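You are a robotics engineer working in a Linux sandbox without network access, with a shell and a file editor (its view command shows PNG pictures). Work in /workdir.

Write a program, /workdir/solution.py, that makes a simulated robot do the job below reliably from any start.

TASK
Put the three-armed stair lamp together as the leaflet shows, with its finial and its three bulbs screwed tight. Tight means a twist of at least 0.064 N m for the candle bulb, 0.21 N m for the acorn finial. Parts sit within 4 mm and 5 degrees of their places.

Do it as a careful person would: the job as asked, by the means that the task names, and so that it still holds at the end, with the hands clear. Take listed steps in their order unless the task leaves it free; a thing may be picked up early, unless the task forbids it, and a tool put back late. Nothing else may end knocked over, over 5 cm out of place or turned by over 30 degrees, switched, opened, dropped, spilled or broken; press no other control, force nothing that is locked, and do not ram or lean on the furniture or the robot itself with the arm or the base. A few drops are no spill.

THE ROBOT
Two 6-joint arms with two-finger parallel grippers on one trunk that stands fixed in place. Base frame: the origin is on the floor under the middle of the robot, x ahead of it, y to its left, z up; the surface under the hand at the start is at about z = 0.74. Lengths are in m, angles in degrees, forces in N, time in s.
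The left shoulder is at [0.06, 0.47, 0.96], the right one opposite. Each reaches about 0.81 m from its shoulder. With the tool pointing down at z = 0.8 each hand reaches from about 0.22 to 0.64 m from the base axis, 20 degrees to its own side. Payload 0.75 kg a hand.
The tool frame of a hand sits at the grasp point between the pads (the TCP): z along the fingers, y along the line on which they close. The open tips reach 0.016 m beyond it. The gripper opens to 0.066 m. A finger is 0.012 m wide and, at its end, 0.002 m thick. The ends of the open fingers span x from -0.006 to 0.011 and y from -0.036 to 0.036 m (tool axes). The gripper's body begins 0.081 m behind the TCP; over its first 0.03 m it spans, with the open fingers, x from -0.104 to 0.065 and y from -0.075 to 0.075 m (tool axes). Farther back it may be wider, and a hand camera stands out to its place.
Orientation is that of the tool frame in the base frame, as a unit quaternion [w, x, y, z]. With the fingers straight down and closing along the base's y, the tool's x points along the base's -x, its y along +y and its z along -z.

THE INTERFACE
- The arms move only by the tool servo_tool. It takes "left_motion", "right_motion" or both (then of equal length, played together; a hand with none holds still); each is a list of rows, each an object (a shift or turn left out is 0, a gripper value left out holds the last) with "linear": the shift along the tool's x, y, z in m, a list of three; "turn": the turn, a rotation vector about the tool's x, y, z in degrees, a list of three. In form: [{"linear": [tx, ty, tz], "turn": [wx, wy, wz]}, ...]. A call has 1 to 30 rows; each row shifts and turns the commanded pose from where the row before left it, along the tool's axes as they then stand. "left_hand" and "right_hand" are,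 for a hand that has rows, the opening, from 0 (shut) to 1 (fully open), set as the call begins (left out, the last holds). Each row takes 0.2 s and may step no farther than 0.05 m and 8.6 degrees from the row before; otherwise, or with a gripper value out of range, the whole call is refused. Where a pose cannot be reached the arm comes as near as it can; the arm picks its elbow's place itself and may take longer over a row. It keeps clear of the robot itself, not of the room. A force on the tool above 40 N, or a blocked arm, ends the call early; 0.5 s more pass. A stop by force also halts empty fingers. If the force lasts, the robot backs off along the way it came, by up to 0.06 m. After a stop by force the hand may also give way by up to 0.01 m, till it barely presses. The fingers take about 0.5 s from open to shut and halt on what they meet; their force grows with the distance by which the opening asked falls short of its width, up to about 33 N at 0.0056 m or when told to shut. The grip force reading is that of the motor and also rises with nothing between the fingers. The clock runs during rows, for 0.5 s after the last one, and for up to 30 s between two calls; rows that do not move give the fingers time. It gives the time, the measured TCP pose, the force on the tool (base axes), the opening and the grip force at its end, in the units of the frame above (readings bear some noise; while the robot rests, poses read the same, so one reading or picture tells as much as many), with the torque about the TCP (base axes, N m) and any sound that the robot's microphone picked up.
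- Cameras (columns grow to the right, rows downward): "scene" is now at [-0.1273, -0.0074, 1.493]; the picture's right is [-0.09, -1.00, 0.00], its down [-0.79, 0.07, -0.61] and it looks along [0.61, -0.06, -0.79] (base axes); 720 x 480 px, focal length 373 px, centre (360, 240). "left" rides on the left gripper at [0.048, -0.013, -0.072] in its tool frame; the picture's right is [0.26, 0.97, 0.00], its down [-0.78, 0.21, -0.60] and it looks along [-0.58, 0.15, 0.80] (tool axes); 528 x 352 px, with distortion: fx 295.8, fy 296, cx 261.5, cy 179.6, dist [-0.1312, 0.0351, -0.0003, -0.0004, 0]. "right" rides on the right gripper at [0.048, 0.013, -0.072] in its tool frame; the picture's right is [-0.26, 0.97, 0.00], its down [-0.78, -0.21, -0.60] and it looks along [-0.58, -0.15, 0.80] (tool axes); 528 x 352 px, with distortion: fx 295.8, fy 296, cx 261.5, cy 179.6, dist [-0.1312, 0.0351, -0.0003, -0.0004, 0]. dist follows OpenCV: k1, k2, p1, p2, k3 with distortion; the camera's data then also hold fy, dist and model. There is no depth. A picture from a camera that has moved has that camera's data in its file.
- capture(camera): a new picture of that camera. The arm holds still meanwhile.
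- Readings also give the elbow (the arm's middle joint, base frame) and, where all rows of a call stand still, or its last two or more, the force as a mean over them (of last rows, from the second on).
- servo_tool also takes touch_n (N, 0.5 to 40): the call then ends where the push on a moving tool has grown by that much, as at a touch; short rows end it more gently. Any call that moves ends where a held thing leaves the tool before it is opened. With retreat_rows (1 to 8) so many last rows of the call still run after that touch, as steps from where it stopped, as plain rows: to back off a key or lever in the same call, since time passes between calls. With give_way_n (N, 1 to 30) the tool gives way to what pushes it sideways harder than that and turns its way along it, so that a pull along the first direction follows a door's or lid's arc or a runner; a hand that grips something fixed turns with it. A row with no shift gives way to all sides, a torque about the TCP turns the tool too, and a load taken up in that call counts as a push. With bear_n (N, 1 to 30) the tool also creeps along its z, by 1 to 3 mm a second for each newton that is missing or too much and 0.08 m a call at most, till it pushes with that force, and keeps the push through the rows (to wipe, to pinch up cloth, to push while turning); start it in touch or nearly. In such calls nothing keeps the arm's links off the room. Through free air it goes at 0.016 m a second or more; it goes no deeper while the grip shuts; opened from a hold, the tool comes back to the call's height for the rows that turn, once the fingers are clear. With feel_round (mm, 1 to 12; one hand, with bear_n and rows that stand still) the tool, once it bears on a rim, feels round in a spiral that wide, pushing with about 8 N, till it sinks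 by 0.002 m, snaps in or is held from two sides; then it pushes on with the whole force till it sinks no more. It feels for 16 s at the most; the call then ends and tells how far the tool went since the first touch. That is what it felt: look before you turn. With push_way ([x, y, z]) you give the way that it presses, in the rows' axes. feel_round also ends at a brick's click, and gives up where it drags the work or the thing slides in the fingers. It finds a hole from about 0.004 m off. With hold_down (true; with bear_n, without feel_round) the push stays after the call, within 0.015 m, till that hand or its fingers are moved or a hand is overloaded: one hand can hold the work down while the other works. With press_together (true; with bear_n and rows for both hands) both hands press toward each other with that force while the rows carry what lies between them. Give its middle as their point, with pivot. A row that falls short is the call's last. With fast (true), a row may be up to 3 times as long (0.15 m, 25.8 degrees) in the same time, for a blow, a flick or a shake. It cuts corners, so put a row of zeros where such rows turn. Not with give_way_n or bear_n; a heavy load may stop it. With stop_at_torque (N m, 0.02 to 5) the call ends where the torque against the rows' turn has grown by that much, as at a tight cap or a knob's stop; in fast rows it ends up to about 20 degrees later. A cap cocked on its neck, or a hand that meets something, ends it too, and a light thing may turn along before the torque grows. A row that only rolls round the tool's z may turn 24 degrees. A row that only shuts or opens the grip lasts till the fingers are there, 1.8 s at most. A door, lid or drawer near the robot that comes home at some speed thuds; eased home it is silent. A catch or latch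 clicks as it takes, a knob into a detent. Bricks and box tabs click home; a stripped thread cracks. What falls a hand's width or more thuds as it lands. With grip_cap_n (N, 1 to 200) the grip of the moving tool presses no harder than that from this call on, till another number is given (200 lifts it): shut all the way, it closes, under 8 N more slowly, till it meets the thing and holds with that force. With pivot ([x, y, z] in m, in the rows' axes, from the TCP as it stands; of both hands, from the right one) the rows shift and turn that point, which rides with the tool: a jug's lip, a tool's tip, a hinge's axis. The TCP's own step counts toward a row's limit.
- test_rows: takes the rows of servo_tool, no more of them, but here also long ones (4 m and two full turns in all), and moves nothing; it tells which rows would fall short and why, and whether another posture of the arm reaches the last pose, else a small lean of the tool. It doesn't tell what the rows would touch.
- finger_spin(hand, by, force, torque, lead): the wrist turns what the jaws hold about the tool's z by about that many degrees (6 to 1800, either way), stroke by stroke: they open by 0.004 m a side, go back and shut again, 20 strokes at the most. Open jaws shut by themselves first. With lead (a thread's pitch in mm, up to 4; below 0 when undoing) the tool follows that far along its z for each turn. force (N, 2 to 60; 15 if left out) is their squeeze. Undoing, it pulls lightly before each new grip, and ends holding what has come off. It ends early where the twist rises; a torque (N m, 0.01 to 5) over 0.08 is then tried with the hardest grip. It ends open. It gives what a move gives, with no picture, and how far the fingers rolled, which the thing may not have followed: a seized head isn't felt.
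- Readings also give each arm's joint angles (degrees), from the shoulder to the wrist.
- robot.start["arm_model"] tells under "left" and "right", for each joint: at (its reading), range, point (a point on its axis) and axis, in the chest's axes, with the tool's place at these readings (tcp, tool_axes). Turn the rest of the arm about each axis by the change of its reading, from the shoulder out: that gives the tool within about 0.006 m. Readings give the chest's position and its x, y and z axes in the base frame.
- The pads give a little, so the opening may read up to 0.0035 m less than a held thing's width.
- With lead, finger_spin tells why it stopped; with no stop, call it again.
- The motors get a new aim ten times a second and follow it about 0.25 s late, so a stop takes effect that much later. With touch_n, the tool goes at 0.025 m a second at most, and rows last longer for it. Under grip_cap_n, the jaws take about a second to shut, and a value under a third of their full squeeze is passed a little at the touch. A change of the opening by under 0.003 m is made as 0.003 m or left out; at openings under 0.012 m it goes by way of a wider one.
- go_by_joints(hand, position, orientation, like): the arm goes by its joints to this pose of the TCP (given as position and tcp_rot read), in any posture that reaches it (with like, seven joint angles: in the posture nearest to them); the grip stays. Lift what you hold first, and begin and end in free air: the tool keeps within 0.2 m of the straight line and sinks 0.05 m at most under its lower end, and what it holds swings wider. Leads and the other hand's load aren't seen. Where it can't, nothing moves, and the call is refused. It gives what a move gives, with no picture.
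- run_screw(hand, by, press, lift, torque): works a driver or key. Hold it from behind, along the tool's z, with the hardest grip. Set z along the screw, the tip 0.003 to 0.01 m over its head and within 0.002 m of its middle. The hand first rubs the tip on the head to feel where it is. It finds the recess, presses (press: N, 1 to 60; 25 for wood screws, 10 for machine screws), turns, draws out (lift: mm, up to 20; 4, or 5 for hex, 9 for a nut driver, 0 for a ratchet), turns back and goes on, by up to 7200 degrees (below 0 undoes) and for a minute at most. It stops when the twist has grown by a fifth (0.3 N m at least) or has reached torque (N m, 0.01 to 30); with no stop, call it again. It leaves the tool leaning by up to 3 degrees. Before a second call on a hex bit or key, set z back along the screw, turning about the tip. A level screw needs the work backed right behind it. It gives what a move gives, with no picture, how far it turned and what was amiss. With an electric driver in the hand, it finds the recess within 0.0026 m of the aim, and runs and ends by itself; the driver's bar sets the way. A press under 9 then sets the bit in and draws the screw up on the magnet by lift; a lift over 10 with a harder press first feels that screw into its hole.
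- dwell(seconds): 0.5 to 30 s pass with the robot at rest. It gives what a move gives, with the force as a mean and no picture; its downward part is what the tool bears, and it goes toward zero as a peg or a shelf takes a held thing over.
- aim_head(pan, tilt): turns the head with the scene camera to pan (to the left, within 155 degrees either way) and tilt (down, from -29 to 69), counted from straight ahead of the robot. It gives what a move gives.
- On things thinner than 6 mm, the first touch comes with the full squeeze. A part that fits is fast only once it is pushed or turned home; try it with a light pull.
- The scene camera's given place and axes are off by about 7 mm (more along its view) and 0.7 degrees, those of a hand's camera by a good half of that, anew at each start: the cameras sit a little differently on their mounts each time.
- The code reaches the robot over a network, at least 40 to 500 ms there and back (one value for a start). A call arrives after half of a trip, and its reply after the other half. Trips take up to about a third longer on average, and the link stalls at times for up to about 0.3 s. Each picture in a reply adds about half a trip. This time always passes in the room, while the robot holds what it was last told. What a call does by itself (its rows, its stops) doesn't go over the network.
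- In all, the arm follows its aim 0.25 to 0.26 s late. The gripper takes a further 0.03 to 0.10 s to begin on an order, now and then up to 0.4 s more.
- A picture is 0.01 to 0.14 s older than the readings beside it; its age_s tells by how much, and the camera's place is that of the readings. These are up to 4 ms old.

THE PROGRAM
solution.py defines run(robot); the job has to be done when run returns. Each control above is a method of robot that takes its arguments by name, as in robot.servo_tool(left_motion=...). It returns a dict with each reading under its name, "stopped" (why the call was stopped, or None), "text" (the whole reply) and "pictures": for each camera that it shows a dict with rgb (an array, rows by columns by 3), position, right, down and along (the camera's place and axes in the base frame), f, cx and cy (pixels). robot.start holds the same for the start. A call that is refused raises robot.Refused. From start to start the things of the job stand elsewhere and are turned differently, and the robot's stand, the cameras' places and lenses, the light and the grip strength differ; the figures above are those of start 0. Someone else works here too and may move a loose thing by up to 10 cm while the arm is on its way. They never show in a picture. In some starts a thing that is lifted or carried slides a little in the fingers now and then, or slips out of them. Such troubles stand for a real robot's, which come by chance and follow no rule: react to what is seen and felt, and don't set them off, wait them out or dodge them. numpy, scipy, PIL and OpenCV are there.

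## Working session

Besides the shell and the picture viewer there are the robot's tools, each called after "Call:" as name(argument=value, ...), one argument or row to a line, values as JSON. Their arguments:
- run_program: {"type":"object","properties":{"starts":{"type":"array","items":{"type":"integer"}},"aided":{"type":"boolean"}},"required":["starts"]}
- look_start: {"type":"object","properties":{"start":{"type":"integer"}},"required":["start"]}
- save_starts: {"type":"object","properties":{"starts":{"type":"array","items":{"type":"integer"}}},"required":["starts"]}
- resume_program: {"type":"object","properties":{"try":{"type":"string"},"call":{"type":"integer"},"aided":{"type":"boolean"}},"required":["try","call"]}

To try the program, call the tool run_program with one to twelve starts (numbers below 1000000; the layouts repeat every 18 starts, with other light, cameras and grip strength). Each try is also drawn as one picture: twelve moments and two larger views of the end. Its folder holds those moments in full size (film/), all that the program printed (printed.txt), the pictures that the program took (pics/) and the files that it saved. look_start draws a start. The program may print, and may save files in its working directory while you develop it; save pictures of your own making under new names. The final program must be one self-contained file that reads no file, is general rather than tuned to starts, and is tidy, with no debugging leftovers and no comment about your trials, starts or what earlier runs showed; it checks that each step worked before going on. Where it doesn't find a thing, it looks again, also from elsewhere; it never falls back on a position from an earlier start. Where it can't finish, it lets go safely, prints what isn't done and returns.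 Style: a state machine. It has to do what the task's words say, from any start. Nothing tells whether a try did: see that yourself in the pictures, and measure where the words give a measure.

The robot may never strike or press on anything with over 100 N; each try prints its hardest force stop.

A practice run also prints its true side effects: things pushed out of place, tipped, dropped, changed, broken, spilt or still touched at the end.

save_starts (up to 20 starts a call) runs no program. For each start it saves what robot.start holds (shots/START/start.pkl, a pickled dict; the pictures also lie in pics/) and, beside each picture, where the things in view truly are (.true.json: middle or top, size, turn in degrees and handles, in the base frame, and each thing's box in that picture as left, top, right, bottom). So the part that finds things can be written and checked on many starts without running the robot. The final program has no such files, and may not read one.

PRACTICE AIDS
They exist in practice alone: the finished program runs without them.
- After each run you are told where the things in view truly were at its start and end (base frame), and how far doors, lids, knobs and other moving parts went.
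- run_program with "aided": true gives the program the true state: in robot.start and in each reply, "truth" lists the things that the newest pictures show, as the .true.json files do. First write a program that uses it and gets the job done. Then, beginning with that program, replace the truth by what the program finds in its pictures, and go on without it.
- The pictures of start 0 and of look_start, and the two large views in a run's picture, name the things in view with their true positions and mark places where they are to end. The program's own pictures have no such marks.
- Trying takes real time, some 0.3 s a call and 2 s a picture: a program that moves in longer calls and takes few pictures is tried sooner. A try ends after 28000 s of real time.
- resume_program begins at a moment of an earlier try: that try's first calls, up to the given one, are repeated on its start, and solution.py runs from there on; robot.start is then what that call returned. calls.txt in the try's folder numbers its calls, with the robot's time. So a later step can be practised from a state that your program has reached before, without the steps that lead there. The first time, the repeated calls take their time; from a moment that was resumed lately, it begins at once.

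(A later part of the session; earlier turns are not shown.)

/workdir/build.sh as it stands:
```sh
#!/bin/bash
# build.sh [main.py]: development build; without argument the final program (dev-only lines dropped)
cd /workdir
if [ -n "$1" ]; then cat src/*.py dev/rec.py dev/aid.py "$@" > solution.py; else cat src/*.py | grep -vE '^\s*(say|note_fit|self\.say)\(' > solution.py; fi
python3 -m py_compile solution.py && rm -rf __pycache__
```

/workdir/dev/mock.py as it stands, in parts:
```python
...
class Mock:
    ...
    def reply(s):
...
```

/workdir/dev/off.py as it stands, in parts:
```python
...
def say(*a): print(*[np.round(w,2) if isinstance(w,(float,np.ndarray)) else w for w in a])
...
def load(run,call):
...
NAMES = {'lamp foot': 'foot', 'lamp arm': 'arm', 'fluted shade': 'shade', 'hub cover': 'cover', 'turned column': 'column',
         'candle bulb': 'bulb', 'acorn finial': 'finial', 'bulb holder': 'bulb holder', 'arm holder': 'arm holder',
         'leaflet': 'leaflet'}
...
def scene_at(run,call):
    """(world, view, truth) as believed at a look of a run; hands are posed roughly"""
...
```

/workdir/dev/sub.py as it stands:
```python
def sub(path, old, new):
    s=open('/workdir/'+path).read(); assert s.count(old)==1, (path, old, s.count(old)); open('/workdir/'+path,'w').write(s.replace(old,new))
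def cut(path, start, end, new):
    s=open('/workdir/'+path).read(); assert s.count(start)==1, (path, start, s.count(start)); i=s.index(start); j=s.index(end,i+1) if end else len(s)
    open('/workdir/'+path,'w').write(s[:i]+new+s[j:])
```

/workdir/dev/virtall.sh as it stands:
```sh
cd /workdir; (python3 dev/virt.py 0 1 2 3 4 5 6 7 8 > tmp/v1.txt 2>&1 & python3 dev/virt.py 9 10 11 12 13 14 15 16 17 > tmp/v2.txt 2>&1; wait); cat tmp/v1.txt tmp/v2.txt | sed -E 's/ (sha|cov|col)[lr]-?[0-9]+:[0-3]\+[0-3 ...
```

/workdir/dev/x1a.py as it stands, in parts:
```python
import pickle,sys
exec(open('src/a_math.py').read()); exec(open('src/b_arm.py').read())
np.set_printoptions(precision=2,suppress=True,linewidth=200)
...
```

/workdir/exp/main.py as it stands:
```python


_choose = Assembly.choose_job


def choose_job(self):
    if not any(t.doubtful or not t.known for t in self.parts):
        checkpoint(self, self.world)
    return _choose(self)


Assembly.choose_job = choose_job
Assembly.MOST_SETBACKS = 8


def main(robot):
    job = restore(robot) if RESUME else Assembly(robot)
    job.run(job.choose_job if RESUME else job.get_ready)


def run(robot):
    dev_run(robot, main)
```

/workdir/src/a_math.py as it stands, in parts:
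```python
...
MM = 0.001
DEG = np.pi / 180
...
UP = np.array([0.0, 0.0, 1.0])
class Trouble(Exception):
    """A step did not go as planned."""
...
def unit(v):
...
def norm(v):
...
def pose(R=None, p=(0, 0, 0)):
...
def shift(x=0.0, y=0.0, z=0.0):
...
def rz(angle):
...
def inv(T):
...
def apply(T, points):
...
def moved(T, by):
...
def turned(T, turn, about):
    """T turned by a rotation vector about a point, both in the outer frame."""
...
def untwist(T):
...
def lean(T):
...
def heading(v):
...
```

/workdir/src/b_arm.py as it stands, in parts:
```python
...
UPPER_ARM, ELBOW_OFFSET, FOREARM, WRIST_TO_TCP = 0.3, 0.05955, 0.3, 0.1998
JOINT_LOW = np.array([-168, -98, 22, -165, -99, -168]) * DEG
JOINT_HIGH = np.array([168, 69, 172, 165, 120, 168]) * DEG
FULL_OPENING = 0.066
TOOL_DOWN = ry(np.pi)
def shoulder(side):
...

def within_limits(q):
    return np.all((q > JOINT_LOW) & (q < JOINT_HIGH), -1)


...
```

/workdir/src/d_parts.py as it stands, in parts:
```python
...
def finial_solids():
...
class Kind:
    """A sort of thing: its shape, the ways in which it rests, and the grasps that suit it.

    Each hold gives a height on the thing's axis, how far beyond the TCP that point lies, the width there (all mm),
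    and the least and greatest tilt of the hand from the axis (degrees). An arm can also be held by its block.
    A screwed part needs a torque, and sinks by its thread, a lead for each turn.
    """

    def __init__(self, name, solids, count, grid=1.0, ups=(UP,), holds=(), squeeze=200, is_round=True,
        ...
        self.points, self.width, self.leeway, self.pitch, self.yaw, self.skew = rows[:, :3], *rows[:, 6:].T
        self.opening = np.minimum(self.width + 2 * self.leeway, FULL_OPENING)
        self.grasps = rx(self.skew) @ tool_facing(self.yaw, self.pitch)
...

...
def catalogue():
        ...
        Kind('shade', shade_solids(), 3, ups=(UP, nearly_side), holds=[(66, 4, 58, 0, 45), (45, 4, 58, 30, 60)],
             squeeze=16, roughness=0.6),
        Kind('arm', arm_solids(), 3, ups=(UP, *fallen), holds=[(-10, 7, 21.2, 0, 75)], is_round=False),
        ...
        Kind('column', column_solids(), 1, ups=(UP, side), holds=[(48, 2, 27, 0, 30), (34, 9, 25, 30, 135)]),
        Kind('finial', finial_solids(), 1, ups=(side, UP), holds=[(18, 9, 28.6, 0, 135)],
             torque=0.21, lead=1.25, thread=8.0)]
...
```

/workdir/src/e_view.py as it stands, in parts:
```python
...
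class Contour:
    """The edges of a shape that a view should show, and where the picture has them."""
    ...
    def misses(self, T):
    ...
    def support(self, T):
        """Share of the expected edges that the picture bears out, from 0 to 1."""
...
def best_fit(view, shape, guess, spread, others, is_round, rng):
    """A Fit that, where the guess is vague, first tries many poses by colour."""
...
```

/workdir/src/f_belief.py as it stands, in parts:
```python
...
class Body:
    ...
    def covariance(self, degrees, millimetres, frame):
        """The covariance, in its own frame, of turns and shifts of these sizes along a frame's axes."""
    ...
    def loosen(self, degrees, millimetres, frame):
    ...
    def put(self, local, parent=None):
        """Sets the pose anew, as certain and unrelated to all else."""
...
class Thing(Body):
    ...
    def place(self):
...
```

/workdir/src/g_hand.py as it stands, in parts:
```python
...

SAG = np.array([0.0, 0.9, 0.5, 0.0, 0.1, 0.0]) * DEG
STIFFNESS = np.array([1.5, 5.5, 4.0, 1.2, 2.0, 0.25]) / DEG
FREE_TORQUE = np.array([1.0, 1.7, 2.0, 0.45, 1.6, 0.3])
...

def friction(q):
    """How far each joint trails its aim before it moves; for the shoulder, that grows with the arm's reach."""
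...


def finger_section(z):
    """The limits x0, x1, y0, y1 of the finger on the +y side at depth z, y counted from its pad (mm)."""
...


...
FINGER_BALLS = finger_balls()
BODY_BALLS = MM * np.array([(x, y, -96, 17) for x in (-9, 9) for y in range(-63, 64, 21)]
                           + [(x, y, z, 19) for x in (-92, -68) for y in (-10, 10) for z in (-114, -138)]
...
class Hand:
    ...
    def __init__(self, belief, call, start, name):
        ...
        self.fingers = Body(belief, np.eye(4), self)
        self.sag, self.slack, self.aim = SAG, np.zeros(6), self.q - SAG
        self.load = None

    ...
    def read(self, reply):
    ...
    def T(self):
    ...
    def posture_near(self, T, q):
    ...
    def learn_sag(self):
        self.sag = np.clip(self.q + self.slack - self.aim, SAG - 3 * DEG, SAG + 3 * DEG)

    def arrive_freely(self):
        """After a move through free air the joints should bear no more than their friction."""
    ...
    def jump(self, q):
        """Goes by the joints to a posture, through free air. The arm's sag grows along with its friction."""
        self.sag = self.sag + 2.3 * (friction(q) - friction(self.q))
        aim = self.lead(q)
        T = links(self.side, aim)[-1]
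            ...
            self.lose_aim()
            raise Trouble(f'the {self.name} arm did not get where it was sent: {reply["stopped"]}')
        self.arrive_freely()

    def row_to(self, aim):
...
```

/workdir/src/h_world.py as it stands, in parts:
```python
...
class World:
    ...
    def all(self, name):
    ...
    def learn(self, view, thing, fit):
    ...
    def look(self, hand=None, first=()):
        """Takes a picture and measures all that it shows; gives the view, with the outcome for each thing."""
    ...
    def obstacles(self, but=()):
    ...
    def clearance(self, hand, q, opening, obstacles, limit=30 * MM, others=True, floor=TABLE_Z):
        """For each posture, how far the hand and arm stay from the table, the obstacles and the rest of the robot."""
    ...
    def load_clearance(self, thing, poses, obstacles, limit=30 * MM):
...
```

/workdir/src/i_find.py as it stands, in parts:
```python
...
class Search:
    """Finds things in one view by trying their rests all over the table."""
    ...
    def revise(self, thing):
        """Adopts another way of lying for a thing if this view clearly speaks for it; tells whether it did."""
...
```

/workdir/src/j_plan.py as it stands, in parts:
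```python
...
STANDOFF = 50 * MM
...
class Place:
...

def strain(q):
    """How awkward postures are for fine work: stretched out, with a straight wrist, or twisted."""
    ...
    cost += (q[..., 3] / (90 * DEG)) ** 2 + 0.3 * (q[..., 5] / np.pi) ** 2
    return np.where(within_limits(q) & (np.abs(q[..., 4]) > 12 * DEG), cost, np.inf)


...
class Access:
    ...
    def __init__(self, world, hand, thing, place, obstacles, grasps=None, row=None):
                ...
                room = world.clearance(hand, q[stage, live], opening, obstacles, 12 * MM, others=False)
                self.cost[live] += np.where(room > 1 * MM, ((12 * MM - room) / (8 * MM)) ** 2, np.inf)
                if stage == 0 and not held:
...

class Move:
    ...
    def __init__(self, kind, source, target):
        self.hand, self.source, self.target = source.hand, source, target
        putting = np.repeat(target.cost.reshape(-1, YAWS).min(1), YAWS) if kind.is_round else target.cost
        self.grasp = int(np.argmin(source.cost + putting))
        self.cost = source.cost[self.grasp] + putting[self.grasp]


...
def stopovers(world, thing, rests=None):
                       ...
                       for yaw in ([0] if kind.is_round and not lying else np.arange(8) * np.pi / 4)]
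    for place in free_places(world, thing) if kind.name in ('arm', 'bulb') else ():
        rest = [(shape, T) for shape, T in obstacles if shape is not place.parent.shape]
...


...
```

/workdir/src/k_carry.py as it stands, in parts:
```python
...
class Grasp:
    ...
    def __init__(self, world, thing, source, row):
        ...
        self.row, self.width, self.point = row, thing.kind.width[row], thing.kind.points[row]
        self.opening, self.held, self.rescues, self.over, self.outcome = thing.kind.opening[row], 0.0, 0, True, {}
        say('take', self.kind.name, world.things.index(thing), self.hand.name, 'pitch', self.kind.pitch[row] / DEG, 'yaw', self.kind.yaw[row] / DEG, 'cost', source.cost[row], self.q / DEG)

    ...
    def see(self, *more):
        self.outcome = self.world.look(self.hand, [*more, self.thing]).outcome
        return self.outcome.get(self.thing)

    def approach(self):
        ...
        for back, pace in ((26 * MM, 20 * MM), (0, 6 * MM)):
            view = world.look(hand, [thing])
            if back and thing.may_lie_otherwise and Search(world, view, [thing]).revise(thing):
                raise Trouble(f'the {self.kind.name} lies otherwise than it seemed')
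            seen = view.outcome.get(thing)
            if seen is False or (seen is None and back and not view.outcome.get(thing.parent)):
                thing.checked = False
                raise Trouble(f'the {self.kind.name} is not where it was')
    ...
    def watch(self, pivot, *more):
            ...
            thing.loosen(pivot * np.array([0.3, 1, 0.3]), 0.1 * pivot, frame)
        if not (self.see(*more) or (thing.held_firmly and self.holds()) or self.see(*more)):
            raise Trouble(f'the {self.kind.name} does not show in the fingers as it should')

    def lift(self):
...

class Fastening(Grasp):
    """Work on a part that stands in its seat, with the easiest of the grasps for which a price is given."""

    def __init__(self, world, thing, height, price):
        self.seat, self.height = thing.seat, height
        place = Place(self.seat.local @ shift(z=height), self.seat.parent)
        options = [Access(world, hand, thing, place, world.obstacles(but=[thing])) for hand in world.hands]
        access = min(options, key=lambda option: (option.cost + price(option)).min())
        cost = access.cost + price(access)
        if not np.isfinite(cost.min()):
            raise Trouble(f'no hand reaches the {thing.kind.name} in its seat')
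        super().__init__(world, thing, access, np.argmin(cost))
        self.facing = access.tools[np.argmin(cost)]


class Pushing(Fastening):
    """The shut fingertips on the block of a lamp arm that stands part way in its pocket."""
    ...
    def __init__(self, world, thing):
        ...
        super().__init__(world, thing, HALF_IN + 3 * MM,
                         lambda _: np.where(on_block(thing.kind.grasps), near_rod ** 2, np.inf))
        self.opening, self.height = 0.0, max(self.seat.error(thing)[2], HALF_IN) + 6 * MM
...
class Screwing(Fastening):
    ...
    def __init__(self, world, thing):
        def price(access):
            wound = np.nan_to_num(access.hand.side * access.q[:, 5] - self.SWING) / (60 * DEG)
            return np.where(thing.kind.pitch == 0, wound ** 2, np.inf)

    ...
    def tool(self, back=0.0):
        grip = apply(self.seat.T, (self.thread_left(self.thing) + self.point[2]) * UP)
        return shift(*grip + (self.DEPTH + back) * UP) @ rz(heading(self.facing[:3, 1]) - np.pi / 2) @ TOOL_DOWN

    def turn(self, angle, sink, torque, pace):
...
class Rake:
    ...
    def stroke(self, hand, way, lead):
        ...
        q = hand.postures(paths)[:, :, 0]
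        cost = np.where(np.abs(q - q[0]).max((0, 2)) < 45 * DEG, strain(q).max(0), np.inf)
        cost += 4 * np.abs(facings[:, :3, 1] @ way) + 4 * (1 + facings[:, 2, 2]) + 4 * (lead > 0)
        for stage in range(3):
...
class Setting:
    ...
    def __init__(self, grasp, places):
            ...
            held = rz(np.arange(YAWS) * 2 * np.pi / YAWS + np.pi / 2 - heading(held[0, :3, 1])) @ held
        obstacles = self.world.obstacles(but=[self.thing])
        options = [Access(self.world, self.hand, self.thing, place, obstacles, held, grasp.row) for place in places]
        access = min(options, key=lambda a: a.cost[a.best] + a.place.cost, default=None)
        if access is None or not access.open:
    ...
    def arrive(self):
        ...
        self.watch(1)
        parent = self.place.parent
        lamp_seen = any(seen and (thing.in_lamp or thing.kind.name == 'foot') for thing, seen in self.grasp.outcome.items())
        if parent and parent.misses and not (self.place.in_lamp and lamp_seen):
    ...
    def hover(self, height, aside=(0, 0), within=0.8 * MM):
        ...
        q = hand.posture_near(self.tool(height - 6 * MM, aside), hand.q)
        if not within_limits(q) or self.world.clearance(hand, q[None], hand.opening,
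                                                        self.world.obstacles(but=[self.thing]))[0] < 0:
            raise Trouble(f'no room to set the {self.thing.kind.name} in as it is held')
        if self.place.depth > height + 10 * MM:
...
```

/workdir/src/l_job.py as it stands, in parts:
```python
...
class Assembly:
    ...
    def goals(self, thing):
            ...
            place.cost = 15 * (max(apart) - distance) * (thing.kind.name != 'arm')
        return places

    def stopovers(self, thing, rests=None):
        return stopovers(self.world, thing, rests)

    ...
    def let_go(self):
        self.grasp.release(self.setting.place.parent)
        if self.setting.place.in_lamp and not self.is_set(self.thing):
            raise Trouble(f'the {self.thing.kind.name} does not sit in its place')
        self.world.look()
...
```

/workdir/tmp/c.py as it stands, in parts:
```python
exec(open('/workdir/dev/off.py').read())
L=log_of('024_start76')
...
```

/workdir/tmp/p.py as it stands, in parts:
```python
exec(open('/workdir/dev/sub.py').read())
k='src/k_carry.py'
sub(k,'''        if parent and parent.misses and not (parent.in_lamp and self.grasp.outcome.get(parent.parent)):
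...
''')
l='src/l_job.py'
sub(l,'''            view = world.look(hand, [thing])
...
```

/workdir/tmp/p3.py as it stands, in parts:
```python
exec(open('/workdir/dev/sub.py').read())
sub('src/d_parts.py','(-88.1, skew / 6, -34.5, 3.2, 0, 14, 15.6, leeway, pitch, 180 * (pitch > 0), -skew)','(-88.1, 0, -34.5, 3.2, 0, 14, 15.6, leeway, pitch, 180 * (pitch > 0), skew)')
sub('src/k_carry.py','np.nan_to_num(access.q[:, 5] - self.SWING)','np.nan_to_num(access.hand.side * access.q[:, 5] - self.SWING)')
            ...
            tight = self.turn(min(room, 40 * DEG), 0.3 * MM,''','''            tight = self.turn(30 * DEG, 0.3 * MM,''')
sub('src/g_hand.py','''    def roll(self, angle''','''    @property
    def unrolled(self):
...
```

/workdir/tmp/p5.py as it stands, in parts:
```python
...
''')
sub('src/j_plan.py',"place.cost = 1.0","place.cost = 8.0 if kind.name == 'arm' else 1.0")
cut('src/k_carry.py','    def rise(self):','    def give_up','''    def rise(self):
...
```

```bash
cd /workdir && cat > tmp/e1.py <<'E'
exec(open('/workdir/dev/sub.py').read())
# 1 sag model
sub('src/g_hand.py',"SAG = np.array([0.0, 0.9, 0.5, 0.0, 0.1, 0.0]) * DEG\n","")
cut('src/g_hand.py',"def friction(q):","def finger_section",'''def outreach(q):
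    """How far the upper arm, the forearm and the hand each stand out level, away from the shoulder."""
    slope = q[1] + q[2]
    hand = np.sin(slope) * np.cos(q[4]) + np.cos(slope) * np.sin(q[4]) * np.cos(q[3])
    return UPPER_ARM * np.sin(q[1]) + ELBOW_OFFSET * np.cos(q[1]), FOREARM * np.sin(slope), WRIST_TO_TCP * hand


def usual_sag(q):
    """How far each joint hangs beyond its aim under the arm's weight."""
    upper, fore, hand = outreach(q)
    return np.array([0, 4 * upper + 1.1 * fore + 0.9 * hand, 2.2 * fore + 0.6 * hand, 0, 1.5 * hand, 0]) * DEG


def friction(q):
    """How far each joint trails its aim before it moves; for the shoulder, that grows with the arm's reach."""
    return np.array([0.25, 1.5 * max(sum(outreach(q)[:2]), 0.25), 0.43, 0.12, 0.1, 0.25]) * DEG


''')
sub('src/g_hand.py',"self.sag, self.slack, self.aim = SAG, np.zeros(6), self.q - SAG","self.sag, self.slack, self.aim = usual_sag(self.q), np.zeros(6), self.q - usual_sag(self.q)")
sub('src/g_hand.py',"self.sag = np.clip(self.q + self.slack - self.aim, SAG - 3 * DEG, SAG + 3 * DEG)",
 "usual = usual_sag(self.q)\n        self.sag = np.clip(self.q + self.slack - self.aim, usual - 3 * DEG, usual + 3 * DEG)")
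sub('src/g_hand.py','''The arm's sag grows along with its friction."""
        self.sag = self.sag + 2.3 * (friction(q) - friction(self.q))
''','''The joints may swing past their aims and stick there."""
        self.sag = usual_sag(q)
''')
sub('src/g_hand.py','''            raise Trouble(f'the {self.name} arm did not get where it was sent: {reply["stopped"]}')
        self.arrive_freely()''','''            raise Trouble(f'the {self.name} arm did not get where it was sent: {reply["stopped"]}')
        self.slack = self.aim + self.sag - self.q
        self.arrive_freely()''')
sub('src/g_hand.py',"for y in range(-63, 64, 21)]","for y in range(-66, 67, 22)]")
# 3 leniency when held
sub('src/b_arm.py','''def within_limits(q):
    return np.all((q > JOINT_LOW) & (q < JOINT_HIGH), -1)''','''def within_limits(q, at_need=False):
    return np.all((q > JOINT_LOW - at_need * JOINT_SPARE) & (q < JOINT_HIGH + at_need * JOINT_SPARE), -1)''')
sub('src/b_arm.py',"FULL_OPENING = 0.066","JOINT_SPARE = np.array([4, 0, 3, 6, 3, 5]) * DEG\nFULL_OPENING = 0.066")
sub('src/j_plan.py',"def strain(q):","def strain(q, at_need=False):")
sub('src/j_plan.py',"np.where(within_limits(q) & (np.abs(q[..., 4]) > 12 * DEG), cost, np.inf)","np.where(within_limits(q, at_need) & (np.abs(q[..., 4]) > (10 if at_need else 12) * DEG), cost, np.inf)")
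sub('src/j_plan.py',"strain(q).max(0), np.inf)\n        branch","strain(q, held).max(0), np.inf)\n        branch")
sub('src/j_plan.py',"np.where(room > 1 * MM, ((12","np.where(room > (-0.5 if held else 1) * MM, ((12")
sub('src/k_carry.py','''        if not within_limits(q) or self.world.clearance(hand, q[None], hand.opening,
                                                        self.world.obstacles(but=[self.thing]))[0] < 0:
''','''        obstacles = self.world.obstacles(but=[self.thing])
        if not within_limits(q, True) or self.world.clearance(hand, q[None], hand.opening, obstacles)[0] < -1 * MM:
''')
# 2 squared grasps
sub('src/d_parts.py','''        self.opening = np.minimum''','''        self.squared = np.arange(len(rows))
        for row in np.flatnonzero(self.skew):
            self.squared[row] = np.flatnonzero((self.pitch == self.pitch[row]) & (self.skew == 0))[-1]
        self.opening = np.minimum''')
sub('src/d_parts.py',"An arm can also be held by its block.\n","An arm can also be held by its block,\n    even askew, for the pads then turn it square.\n")
sub('src/j_plan.py',"if kind.is_round else target.cost\n","if kind.is_round else target.cost[kind.squared]\n")
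# 6 stopovers
cut('src/j_plan.py',"    for place in free_places(world, thing) if kind.name in ('arm', 'bulb') else ():","    return places\n\n\ndef first_move",'''    for place in free_places(world, thing) if kind.name == 'bulb' else ():
        rest = [(shape, T) for shape, T in obstacles if shape is not place.parent.shape]
        if not place.in_lamp and world.load_clearance(thing, place.T[None], rest)[0] > 3 * MM:
            place.cost = 1.0
            places.append(place)
''')
sub('src/l_job.py','''        self.grasp.release(self.setting.place.parent)
''','''        self.grasp.release(self.setting.place.parent)
        self.thing.troubles += 0.5 * (not self.setting.place.in_lamp)
''')
E
python3 tmp/e1.py; grep -n "troubles" src/*.py | cut -c1-170
```

```text
src/f_belief.py:109:        self.misses = self.troubles = self.turns = 0
src/j_plan.py:163:        self.cost += world.rng.uniform(0, min(thing.troubles, 3), len(grasps))
src/k_carry.py:198:        if abs(rest) > (4.5 + 0.5 * self.thing.troubles) * MM:
src/k_carry.py:301:                options += [(cost + min(then.cost[then.best], 20) + world.rng.uniform(0, min(thing.troubles, 4)), *rest)
src/l_job.py:126:            hand = world.go_and_see(where, [thing], vary=attempt + thing.troubles)
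src/l_job.py:176:        cost, self.move, self.thing = min(plans, key=lambda plan: plan[0] + 3 * plan[2].troubles)
src/l_job.py:215:        thing.troubles += 1
src/l_job.py:234:        self.thing.troubles += 0.5 * (not self.setting.place.in_lamp)
src/l_job.py:262:            self.thing.troubles += 1
```

```bash
cd /workdir && cat > tmp/e1.py <<'E'
exec(open('/workdir/dev/sub.py').read())
sub('src/g_hand.py',"        self.slack = self.aim + self.sag - self.q\n","        self.slack = np.clip(self.aim + self.sag - self.q, -1.5 * friction(q), 1.5 * friction(q))\n")
sub('src/k_carry.py',"self.opening, self.held, self.rescues, self.over, self.outcome = thing.kind.opening[row], 0.0, 0, True, {}","self.opening, self.held, self.rescues, self.over, self.view = thing.kind.opening[row], 0.0, 0, True, None")
sub('src/k_carry.py','''        self.outcome = self.world.look(self.hand, [*more, self.thing]).outcome
        return self.outcome.get(self.thing)
''','''        self.view = self.world.look(self.hand, [*more, self.thing])
        return self.view.outcome.get(self.thing)
''')
sub('src/k_carry.py','''            view = world.look(hand, [thing])
            if back and thing.may_lie_otherwise and Search(world, view, [thing]).revise(thing):
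                raise Trouble(f'the {self.kind.name} lies otherwise than it seemed')
            seen = view.outcome.get(thing)
            if seen is False or (seen is None and back and not view.outcome.get(thing.parent)):
''','''            seen = self.see()
            if back and thing.may_lie_otherwise and Search(world, self.view, [thing]).revise(thing):
                raise Trouble(f'the {self.kind.name} lies otherwise than it seemed')
            if seen is False or (seen is None and back and not self.view.outcome.get(thing.parent)):
''')
sub('src/k_carry.py',"for thing, seen in self.grasp.outcome.items())","for thing, seen in outcome.items())")
sub('src/k_carry.py',"        parent = self.place.parent\n        lamp_seen","        parent, outcome = self.place.parent, self.grasp.view.outcome\n        lamp_seen")
sub('src/k_carry.py','''        if not (self.see(*more) or (thing.held_firmly and self.holds()) or self.see(*more)):
            raise Trouble(f'the {self.kind.name} does not show in the fingers as it should')
''','''        if not (self.see(*more) or (thing.held_firmly and self.holds()) or self.see(*more) or self.regain()):
            raise Trouble(f'the {self.kind.name} does not show in the fingers as it should')

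    def regain(self):
        """Seeks the thing where it may have turned and slid down in the fingers; tells whether it is found."""
        world, hand, thing = self.world, self.hand, self.thing
        grip, across = apply(thing.T, self.point), hand.T[:3, 1]
        doubt = (4, 7, 4), (5, 0.5, 5), pose(hand.T[:3, :3], grip)
        fits = [best_fit(self.view, thing.shape, moved(turned(thing.T, pivot * DEG * across, grip), -slid * MM * UP),
                         thing.covariance(*doubt), [], self.kind.is_round, world.rng)
                for pivot in range(-45, 46, 15) for slid in (0, 12, 24)]
        fit = max((fit for fit in fits if fit and fit.edges > 40), key=lambda fit: fit.support, default=None)
        say('regain', fit and (fit.support, untwist(inv(thing.T) @ fit.T) / ([DEG] * 3 + [MM] * 3)))
        if fit is None or fit.support < world.SEEN or not self.holds():
            return False
        thing.put(inv(hand.T) @ fit.guess, hand)
        thing.loosen(*doubt)
        world.learn(self.view, thing, fit)
        self.point = thing.grip = self.point + (apply(inv(thing.T), grip) - self.point) * UP
        return True
''')
cut('src/k_carry.py','class Fastening(Grasp):','class Pushing','''class Fastening(Grasp):
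    """Work on a part that stands this high in its seat, with the grasp that has the lowest price."""

    def __init__(self, world, thing, height, price):
        self.seat, self.height = thing.seat, height
        place = Place(self.seat.local @ shift(z=height), self.seat.parent)
        options = [Access(world, hand, thing, place, world.obstacles(but=[thing])) for hand in world.hands]
        access = min(options, key=lambda option: price(option).min())
        row = np.argmin(price(access))
        if np.isinf(price(access)[row]):
            raise Trouble(f'no hand reaches the {thing.kind.name} in its seat')
        super().__init__(world, thing, access, row)
        self.facing = access.tools[row]


''')
sub('src/k_carry.py',"lambda _: np.where(on_block(thing.kind.grasps), near_rod ** 2, np.inf))","lambda access: np.where(on_block(thing.kind.grasps), access.cost + near_rod ** 2, np.inf))")
sub('src/k_carry.py',"return np.where(thing.kind.pitch == 0, wound ** 2, np.inf)","return np.where(thing.kind.pitch == 0, strain(access.q, True) + wound ** 2, np.inf)")
sub('src/k_carry.py','''        return shift(*grip + (self.DEPTH + back) * UP) @ rz(heading(self.facing[:3, 1]) - np.pi / 2) @ TOOL_DOWN
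''','''        upright = rz(heading(self.facing[:3, 1]) - np.pi / 2) @ TOOL_DOWN
        return self.drawn_back(moved(upright, grip + self.DEPTH * UP), back)

    def drawn_back(self, tool, distance):
        """An arm that is stretched out can only rise if it leans the hand toward its shoulder."""
        higher, outward = moved(tool, distance * UP), unit((tool[:3, 3] - shoulder(self.hand.side)) * (1 - UP))
        slant = np.clip(55 * DEG - self.q[2], 0, 24 * DEG) / 2 * distance / STANDOFF
        return turned(higher, slant * np.cross(outward, UP), higher[:3, 3])
''')
E
python3 tmp/e1.py; cat > tmp/t1.py <<'E'
exec(open('/workdir/dev/off.py').read())
job=load('026_start82',713); w=job.world
th=w.things[12]
s=Screwing(w,th)
for b in (0,.026,.05): print(s.hand.posture_near(s.tool(b),s.q)/DEG, s.tool(b)[:3,2])
for run,call,i,point,hand in (('026_start83',909,4,45,1),('026_start83',910,4,45,1),('026_start83',922,4,45,1),('026_start88',439,15,18,1),('026_start88',446,15,18,1),('026_start88',457,15,18,1)):
    w,v,tr=scene_at(run,call); th=w.things[i]; g=Grasp.__new__(Grasp); g.world,g.hand,g.thing,g.kind,g.view,g.point,g.held=w,w.hands[hand],th,th.kind,v,point*MM*UP,0
    th.put(inv(g.hand.T)@th.T,g.hand); th.grip=g.point
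    t0=time.time(); print(g.regain(),g.point/MM,th.middle,lean(th.T)/DEG,time.time()-t0,[(x['centre'],x['tilt']) for x in tr if NAMES[x['name']]==th.kind.name and norm(x['centre']-th.middle)<.05])
E
python3 tmp/t1.py
```

```text
take bulb 12 left pitch 0.0 yaw 105.0 cost inf [ 38.64  53.82  35.1   -3.62  95.48 131.46]
[ 38.34  52.81  37.6   -2.78  93.38 131.18] [-0.  0. -1.]
[ 38.34  45.92  45.81  -2.78  86.89 131.18] [ 0.07 -0.06 -1.  ]
[ 38.34  40.58  51.43  -2.77  81.84 131.18] [ 0.14 -0.11 -0.98]
regain (0.5386390701657476, array([  1.15,  -1.9 ,   0.  ,   0.04,   3.39, -24.48]))
True [ 0.   0.  67.3] [ 0.56 -0.21  0.8 ] 2.0499103092754534 2.5744102001190186 [([0.554, -0.213, 0.793], 2)]
regain (0.5448081177695635, array([  1.34,  -2.08,   0.  ,   0.11,   3.35, -24.13]))
True [ 0.    0.   64.91] [ 0.56 -0.22  0.8 ] 2.274046820950301 2.4688961505889893 [([0.554, -0.213, 0.794], 2)]
regain (0.5173129503794417, array([  0.89,  -1.95,   0.  ,   0.06,   3.21, -24.76]))
True [ 0.    0.   69.64] [ 0.56 -0.21  0.8 ] 2.234221437737662 2.448444128036499 [([0.553, -0.208, 0.795], 3)]
regain (0.8603985020780033, array([  1.58,  36.09,  -0.48, -12.45,   0.4 ,   5.18]))
True [ 0.    0.   16.45] [ 0.34 -0.2   0.79] 124.94596950602353 1.3408973217010498 [([0.329, -0.21, 0.792], 124)]
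regain (0.7813676828758077, array([ -0.12,  39.59,   0.24, -12.55,  -0.18,   6.19]))
True [ 0.    0.   17.25] [0.36 0.14 0.97] 39.67422774831195 1.412341833114624 [([0.35, 0.127, 0.973], 39)]
regain (0.8594876969714684, array([  0.06,  38.8 ,   0.13, -13.1 ,  -0.06,   6.19]))
True [ 0.    0.   17.49] [ 0.34 -0.2   0.79] 122.53937253691457 1.3531737327575684 [([0.329, -0.206, 0.792], 122)]
```

```bash
cd /workdir && cat > tmp/e1.py <<'E'
exec(open('/workdir/dev/sub.py').read())
sub('src/d_parts.py',"Kind('finial', finial_solids(), 1, ups=(side, UP),","Kind('finial', finial_solids(), 1, ups=(side, UP, (-0.84, 0, -0.54)),")
E
python3 tmp/e1.py; cat > tmp/t1.py <<'E'
exec(open('/workdir/dev/off.py').read())
for run,call,i in (('026_start83',903,4),('026_start83',901,4),('026_start77',934,6),('026_start77',957,5)):
    w,v,tr=scene_at(run,call); th=w.things[i]; out=[]
    for r in (.6,.8,1.0):
        th.shape.roughness=r*MM
        out.append([round(Contour(v,th.shape,T,[]).support(T),2) for T in (th.T,th.T@shift(.002),th.T@shift(.004),th.T@shift(0,.008),th.T@shift(z=.008))])
    print(out)
    c=Contour(v,th.shape,th.T,[]); th.shape.roughness=.6*MM; c.support(th.T)
    rad=np.hypot(*c.point[:,:2].T); 
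    for z0,z1,r0,r1 in ((.079,.081,.028,.04),(.079,.081,0,.028),(-1,.001,0,1),(.001,.079,0,1)):
        m=(c.point[:,2]>z0)&(c.point[:,2]<z1)&(rad>r0)&(rad<r1)
        if m.sum(): print('   ',z0,r0,m.sum(),c.rim[m].mean().round(2),'w',np.median(c.weight[m]).round(2),'miss',np.mean(c.misses(th.T)[m]).round(2),np.std(c.misses(th.T)[m]).round(2))
E
python3 tmp/t1.py
```

```text
[[0.56, 0.31, 0.19, 0.12, 0.17], [0.6, 0.36, 0.22, 0.15, 0.2], [0.63, 0.41, 0.25, 0.17, 0.24]]
    0.079 0.028 155 1.0 w 0.86 miss -0.74 1.67
    0.079 0 141 0.0 w 0.16 miss 1.0 1.71
    -1 0 83 1.0 w 0.14 miss 0.66 0.18
    0.001 0 23 1.0 w 0.1 miss -0.12 1.33
[[0.57, 0.34, 0.23, 0.14, 0.28], [0.61, 0.4, 0.27, 0.16, 0.32], [0.63, 0.45, 0.3, 0.18, 0.36]]
    0.079 0.028 155 1.0 w 0.87 miss -0.52 1.6
    0.079 0 140 0.0 w 0.16 miss 0.61 1.69
    -1 0 76 1.0 w 0.14 miss 0.5 0.43
    0.001 0 45 1.0 w 0.15 miss -0.26 1.11
[[0.62, 0.33, 0.23, 0.15, 0.21], [0.65, 0.38, 0.26, 0.16, 0.27], [0.67, 0.42, 0.29, 0.18, 0.33]]
    0.079 0.028 139 1.0 w 0.88 miss -0.13 1.11
    0.079 0 130 0.0 w 0.13 miss 0.27 1.09
    -1 0 62 1.0 w 0.14 miss 0.31 0.21
    0.001 0 32 1.0 w 0.13 miss -1.18 0.62
[[0.57, 0.35, 0.26, 0.15, 0.21], [0.62, 0.43, 0.3, 0.18, 0.26], [0.66, 0.49, 0.35, 0.21, 0.3]]
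    0.079 0.028 119 1.0 w 0.92 miss -0.12 1.89
    0.079 0 126 0.0 w 0.33 miss 0.29 1.93
    -1 0 84 1.0 w 0.13 miss 0.95 0.66
    0.001 0 38 1.0 w 0.49 miss -2.02 1.72
```

```bash
cd /workdir && sed -i 's/squeeze=16, roughness=0.6/squeeze=16, roughness=0.8/' src/d_parts.py
bash dev/virtall.sh; cat dev/virt.py | head -60
```

```text
0 covl0>(36,32) bulr82>(50,-13) fool30>(33,7) . . . . . . bulr-98>(29,-17) . 17s
1 covl0>(62,48) foor30>(33,6) . . . . . bulr-90>(39,-4) . bulr-90>(39,-4) . 19s
2 bulr-90>(40,-31) bulr-98>(52,-36) arml-30>(43,62) fool30>(34,9) . arml-35n:4+3 arml25n:4+3 finr90>(35,-20) . . bulr-75:1+4 . shar30>(50,3) 21s
3 covr30>(54,-20) foor30>(35,9) . . . . . bulr-112>(50,-6) . bulr90>(57,-18) . shal45:2+6 14s
4 coll22>(30,-11) bulr-52>H fool30>(37,12) . . . . . . . shar22>(32,-14) 11s
5 covr30>(52,-8) arml-30>(68,50) fool30>(34,14) . . arml-30n:5+4 . . . bulr-98>(34,-14) . shar22>(50,-1) 21s
6 covl0>(32,50) finr68>(29,-12) arml-30>(59,55) foor30>(34,13) . arml25n:5+3 arml-60>(46,7) arml20n:5+4 . . bulr-75:4+3 bulr-90>(36,-10) . 33s
7 covl30>(68,20) arml-7>(68,10) fool-30>(39,21) . . arml-7>(57,16) arml-30n:5+3 finr52>(34,12) . . . . 16s
8 bull-98>(35,41) fool-30>(33,11) . . arml-60>(49,22) arml25n:4+3 . bulr68:1+10 bull-90>(41,21) . ROOM shar22>(68,-30) bulr112>(48,-19) . shar22>(30,-11) 19s
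9 covr0>(52,-23) fool30>(34,10) . . . . . . . shar22>(39,-7) 8s
10 covl30>(36,-14) finl-90>(36,38) fool30>(38,15) . . . finl-60:6+2 . . bulr-90>(39,-9) . shar7>(38,-8) shar-52:2+5 14s
11 colr22>(58,-9) covl22>(60,12) arml-38>(63,25) ROOM RAKE bulb [ 735. -260.  754.] right 0.066 fool-30>(33,19) . arml-35n:5+3 arml-38>(34,47) arml25n:4+3 colr45:1+5 . . . bulr-90>(35,1) . 29s
12 ROOM shar0>(44,-42) bulr-120>(44,-12) foor30>(32,8) . . arml-25:2+5 . . . bulr90>(28,-13) . shar0>(29,-9) 13s
13 shar7>(56,-22) covr30>(68,-28) arml-38>(63,41) fool30>(35,11) . . arml20n:5+4 . . . . shar0>(35,-9) 23s
14 bull-90>(41,36) foor30>(33,6) . . arml-60>(48,52) arml25n:4+3 . . . bull-52:5+1 17s
15 covl-7>(28,37) arml-68:4+1>(60,48) foor30>(32,11) . . arml25n:6+3 finr98>(28,-20) . . bulr60:1+7 bulr-98>(43,-5) bull68:3+8 30s
16 colr15>(36,-22) covl30>(63,12) finr82>(42,-12) foor30>(34,12) . . . . . . bulr-90>(32,-6) . 17s
17 covr15>(52,-23) coll0>(33,32) arml-22>(39,47) foor30>(34,5) . . arml20n:4+4 . . . bulr75:1+9 20s
# virt.py N...: plans a whole job on a saved start by teleporting things (no simulator)
exec(open('/workdir/dev/off.py').read())
import json,os
catalogue=lambda: KINDS
_say=say
def say(*a): pass
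def world_of(n):
    class R:
        class Refused(Exception): pass
        start=pickle.load(open(f'/workdir/shots/{n}/start.pkl','rb'))
        def capture(s,camera): return dict(pictures={camera:s.start['pictures'][camera]})
    job=Assembly(R()); w=job.world
    v=w.picture(); w.mask_robot(v); w.find_table(v)
    cache=f'/workdir/tmp/lay_{n}.pkl'
    if not os.path.exists(cache):
        tr=json.load(open(f'/workdir/shots/{n}/pics/000_scene.true.json')); tr=tr['things'] if isinstance(tr,dict) else tr
        s=Search(w,v); out=[]
        for t in w.things:
            x=next((x for x in tr if NAMES.get(x['name'])==t.kind.name),None)
            if x is None: out.append(None); continue
            tr.remove(x); c=np.array(x['centre']); k=t.kind.name; yaw=x['yaw']*DEG+(np.pi/2 if k in('foot','leaflet') else 0)
            T=rz(yaw)@(t.kind.rests[0] if k!='arm' else ry(x['tilt']*DEG*(x['tilt']<5)))
            if x['tilt']>20:
                q,fit=s.best(t,c,0.03 if k!='arm' else 0.07)
                if q>0.3 and (k!='arm' or abs(lean(fit.T)/DEG-x['tilt'])<15): T=fit.T if k=='arm' else rz(heading(fit.T[:3,2])-heading(t.kind.rests[0][:3,2]))@t.kind.rests[0]
                elif k=='arm': T=rz(yaw)@rx(x['tilt']*DEG); print('guess arm')
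                else: print('guess',k)
            P=t.shape.point; mid=(P.min(0)+P.max(0))/2
            T=moved(T,c-apply(T,mid))
            if k!='arm': T=moved(T,(TABLE_Z-apply(T,P)[:,2].min())*UP)
            out.append(T); t.put(T); t.known=True; s.explain(t)
        pickle.dump(out,open(cache,'wb'))
    for t,T in zip(w.things,pickle.load(open(cache,'rb'))):
        t.known=t.checked=T is not None
        if t.known: t.put(T)
    for t in job.parts:
        if t.known: find_seat(w,t)
    for h in w.hands: h.q=PARKED.copy()
    job.parts=[t for t in job.parts if t.known]
    w.things=[t for t in w.things if t.known]
    return job
def play(n):
    job=world_of(n); w=job.world; out=[]; t0=time.time()
    for _ in range(45):
        try:
            st=job.choose_job()
            if st==job.make_room: out.append('ROOM'); st=st()
            if st==job.rake:
                t=job.thing
                r=Rake(w,t); out.append(f'RAKE {t.kind.name} {(t.middle*1000).round()} {r.hand.name} {r.opening}'); t.put(moved(t.T,r.STROKE*unit((r.path[2]-r.path[1])[:3,3]))); t.troubles+=1; continue
        except Trouble as e:
            out.append(f'\n  !!{e} {(job.thing.middle*1000).round()} z-head {heading(job.thing.T[:3,2])/DEG:.0f}'); t=job.thing; t.checked=True
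            g=job.goals(t)
            if not g: break
            t.put(g[0].local,g[0].parent); find_seat(w,t); continue
        t=job.thing
        if st==job.fasten:
            try:
                if t.kind.torque or t.kind.name=='arm': (Screwing if t.kind.torque else Pushing)(w,t)
            except Trouble as e: out.append(f'!!{e}')
```

```bash
cd /workdir && sed -i 's/MOST_SETBACKS = 8/MOST_SETBACKS = 14/' exp/main.py && ./build.sh exp/main.py
```

```text
(no output)
```

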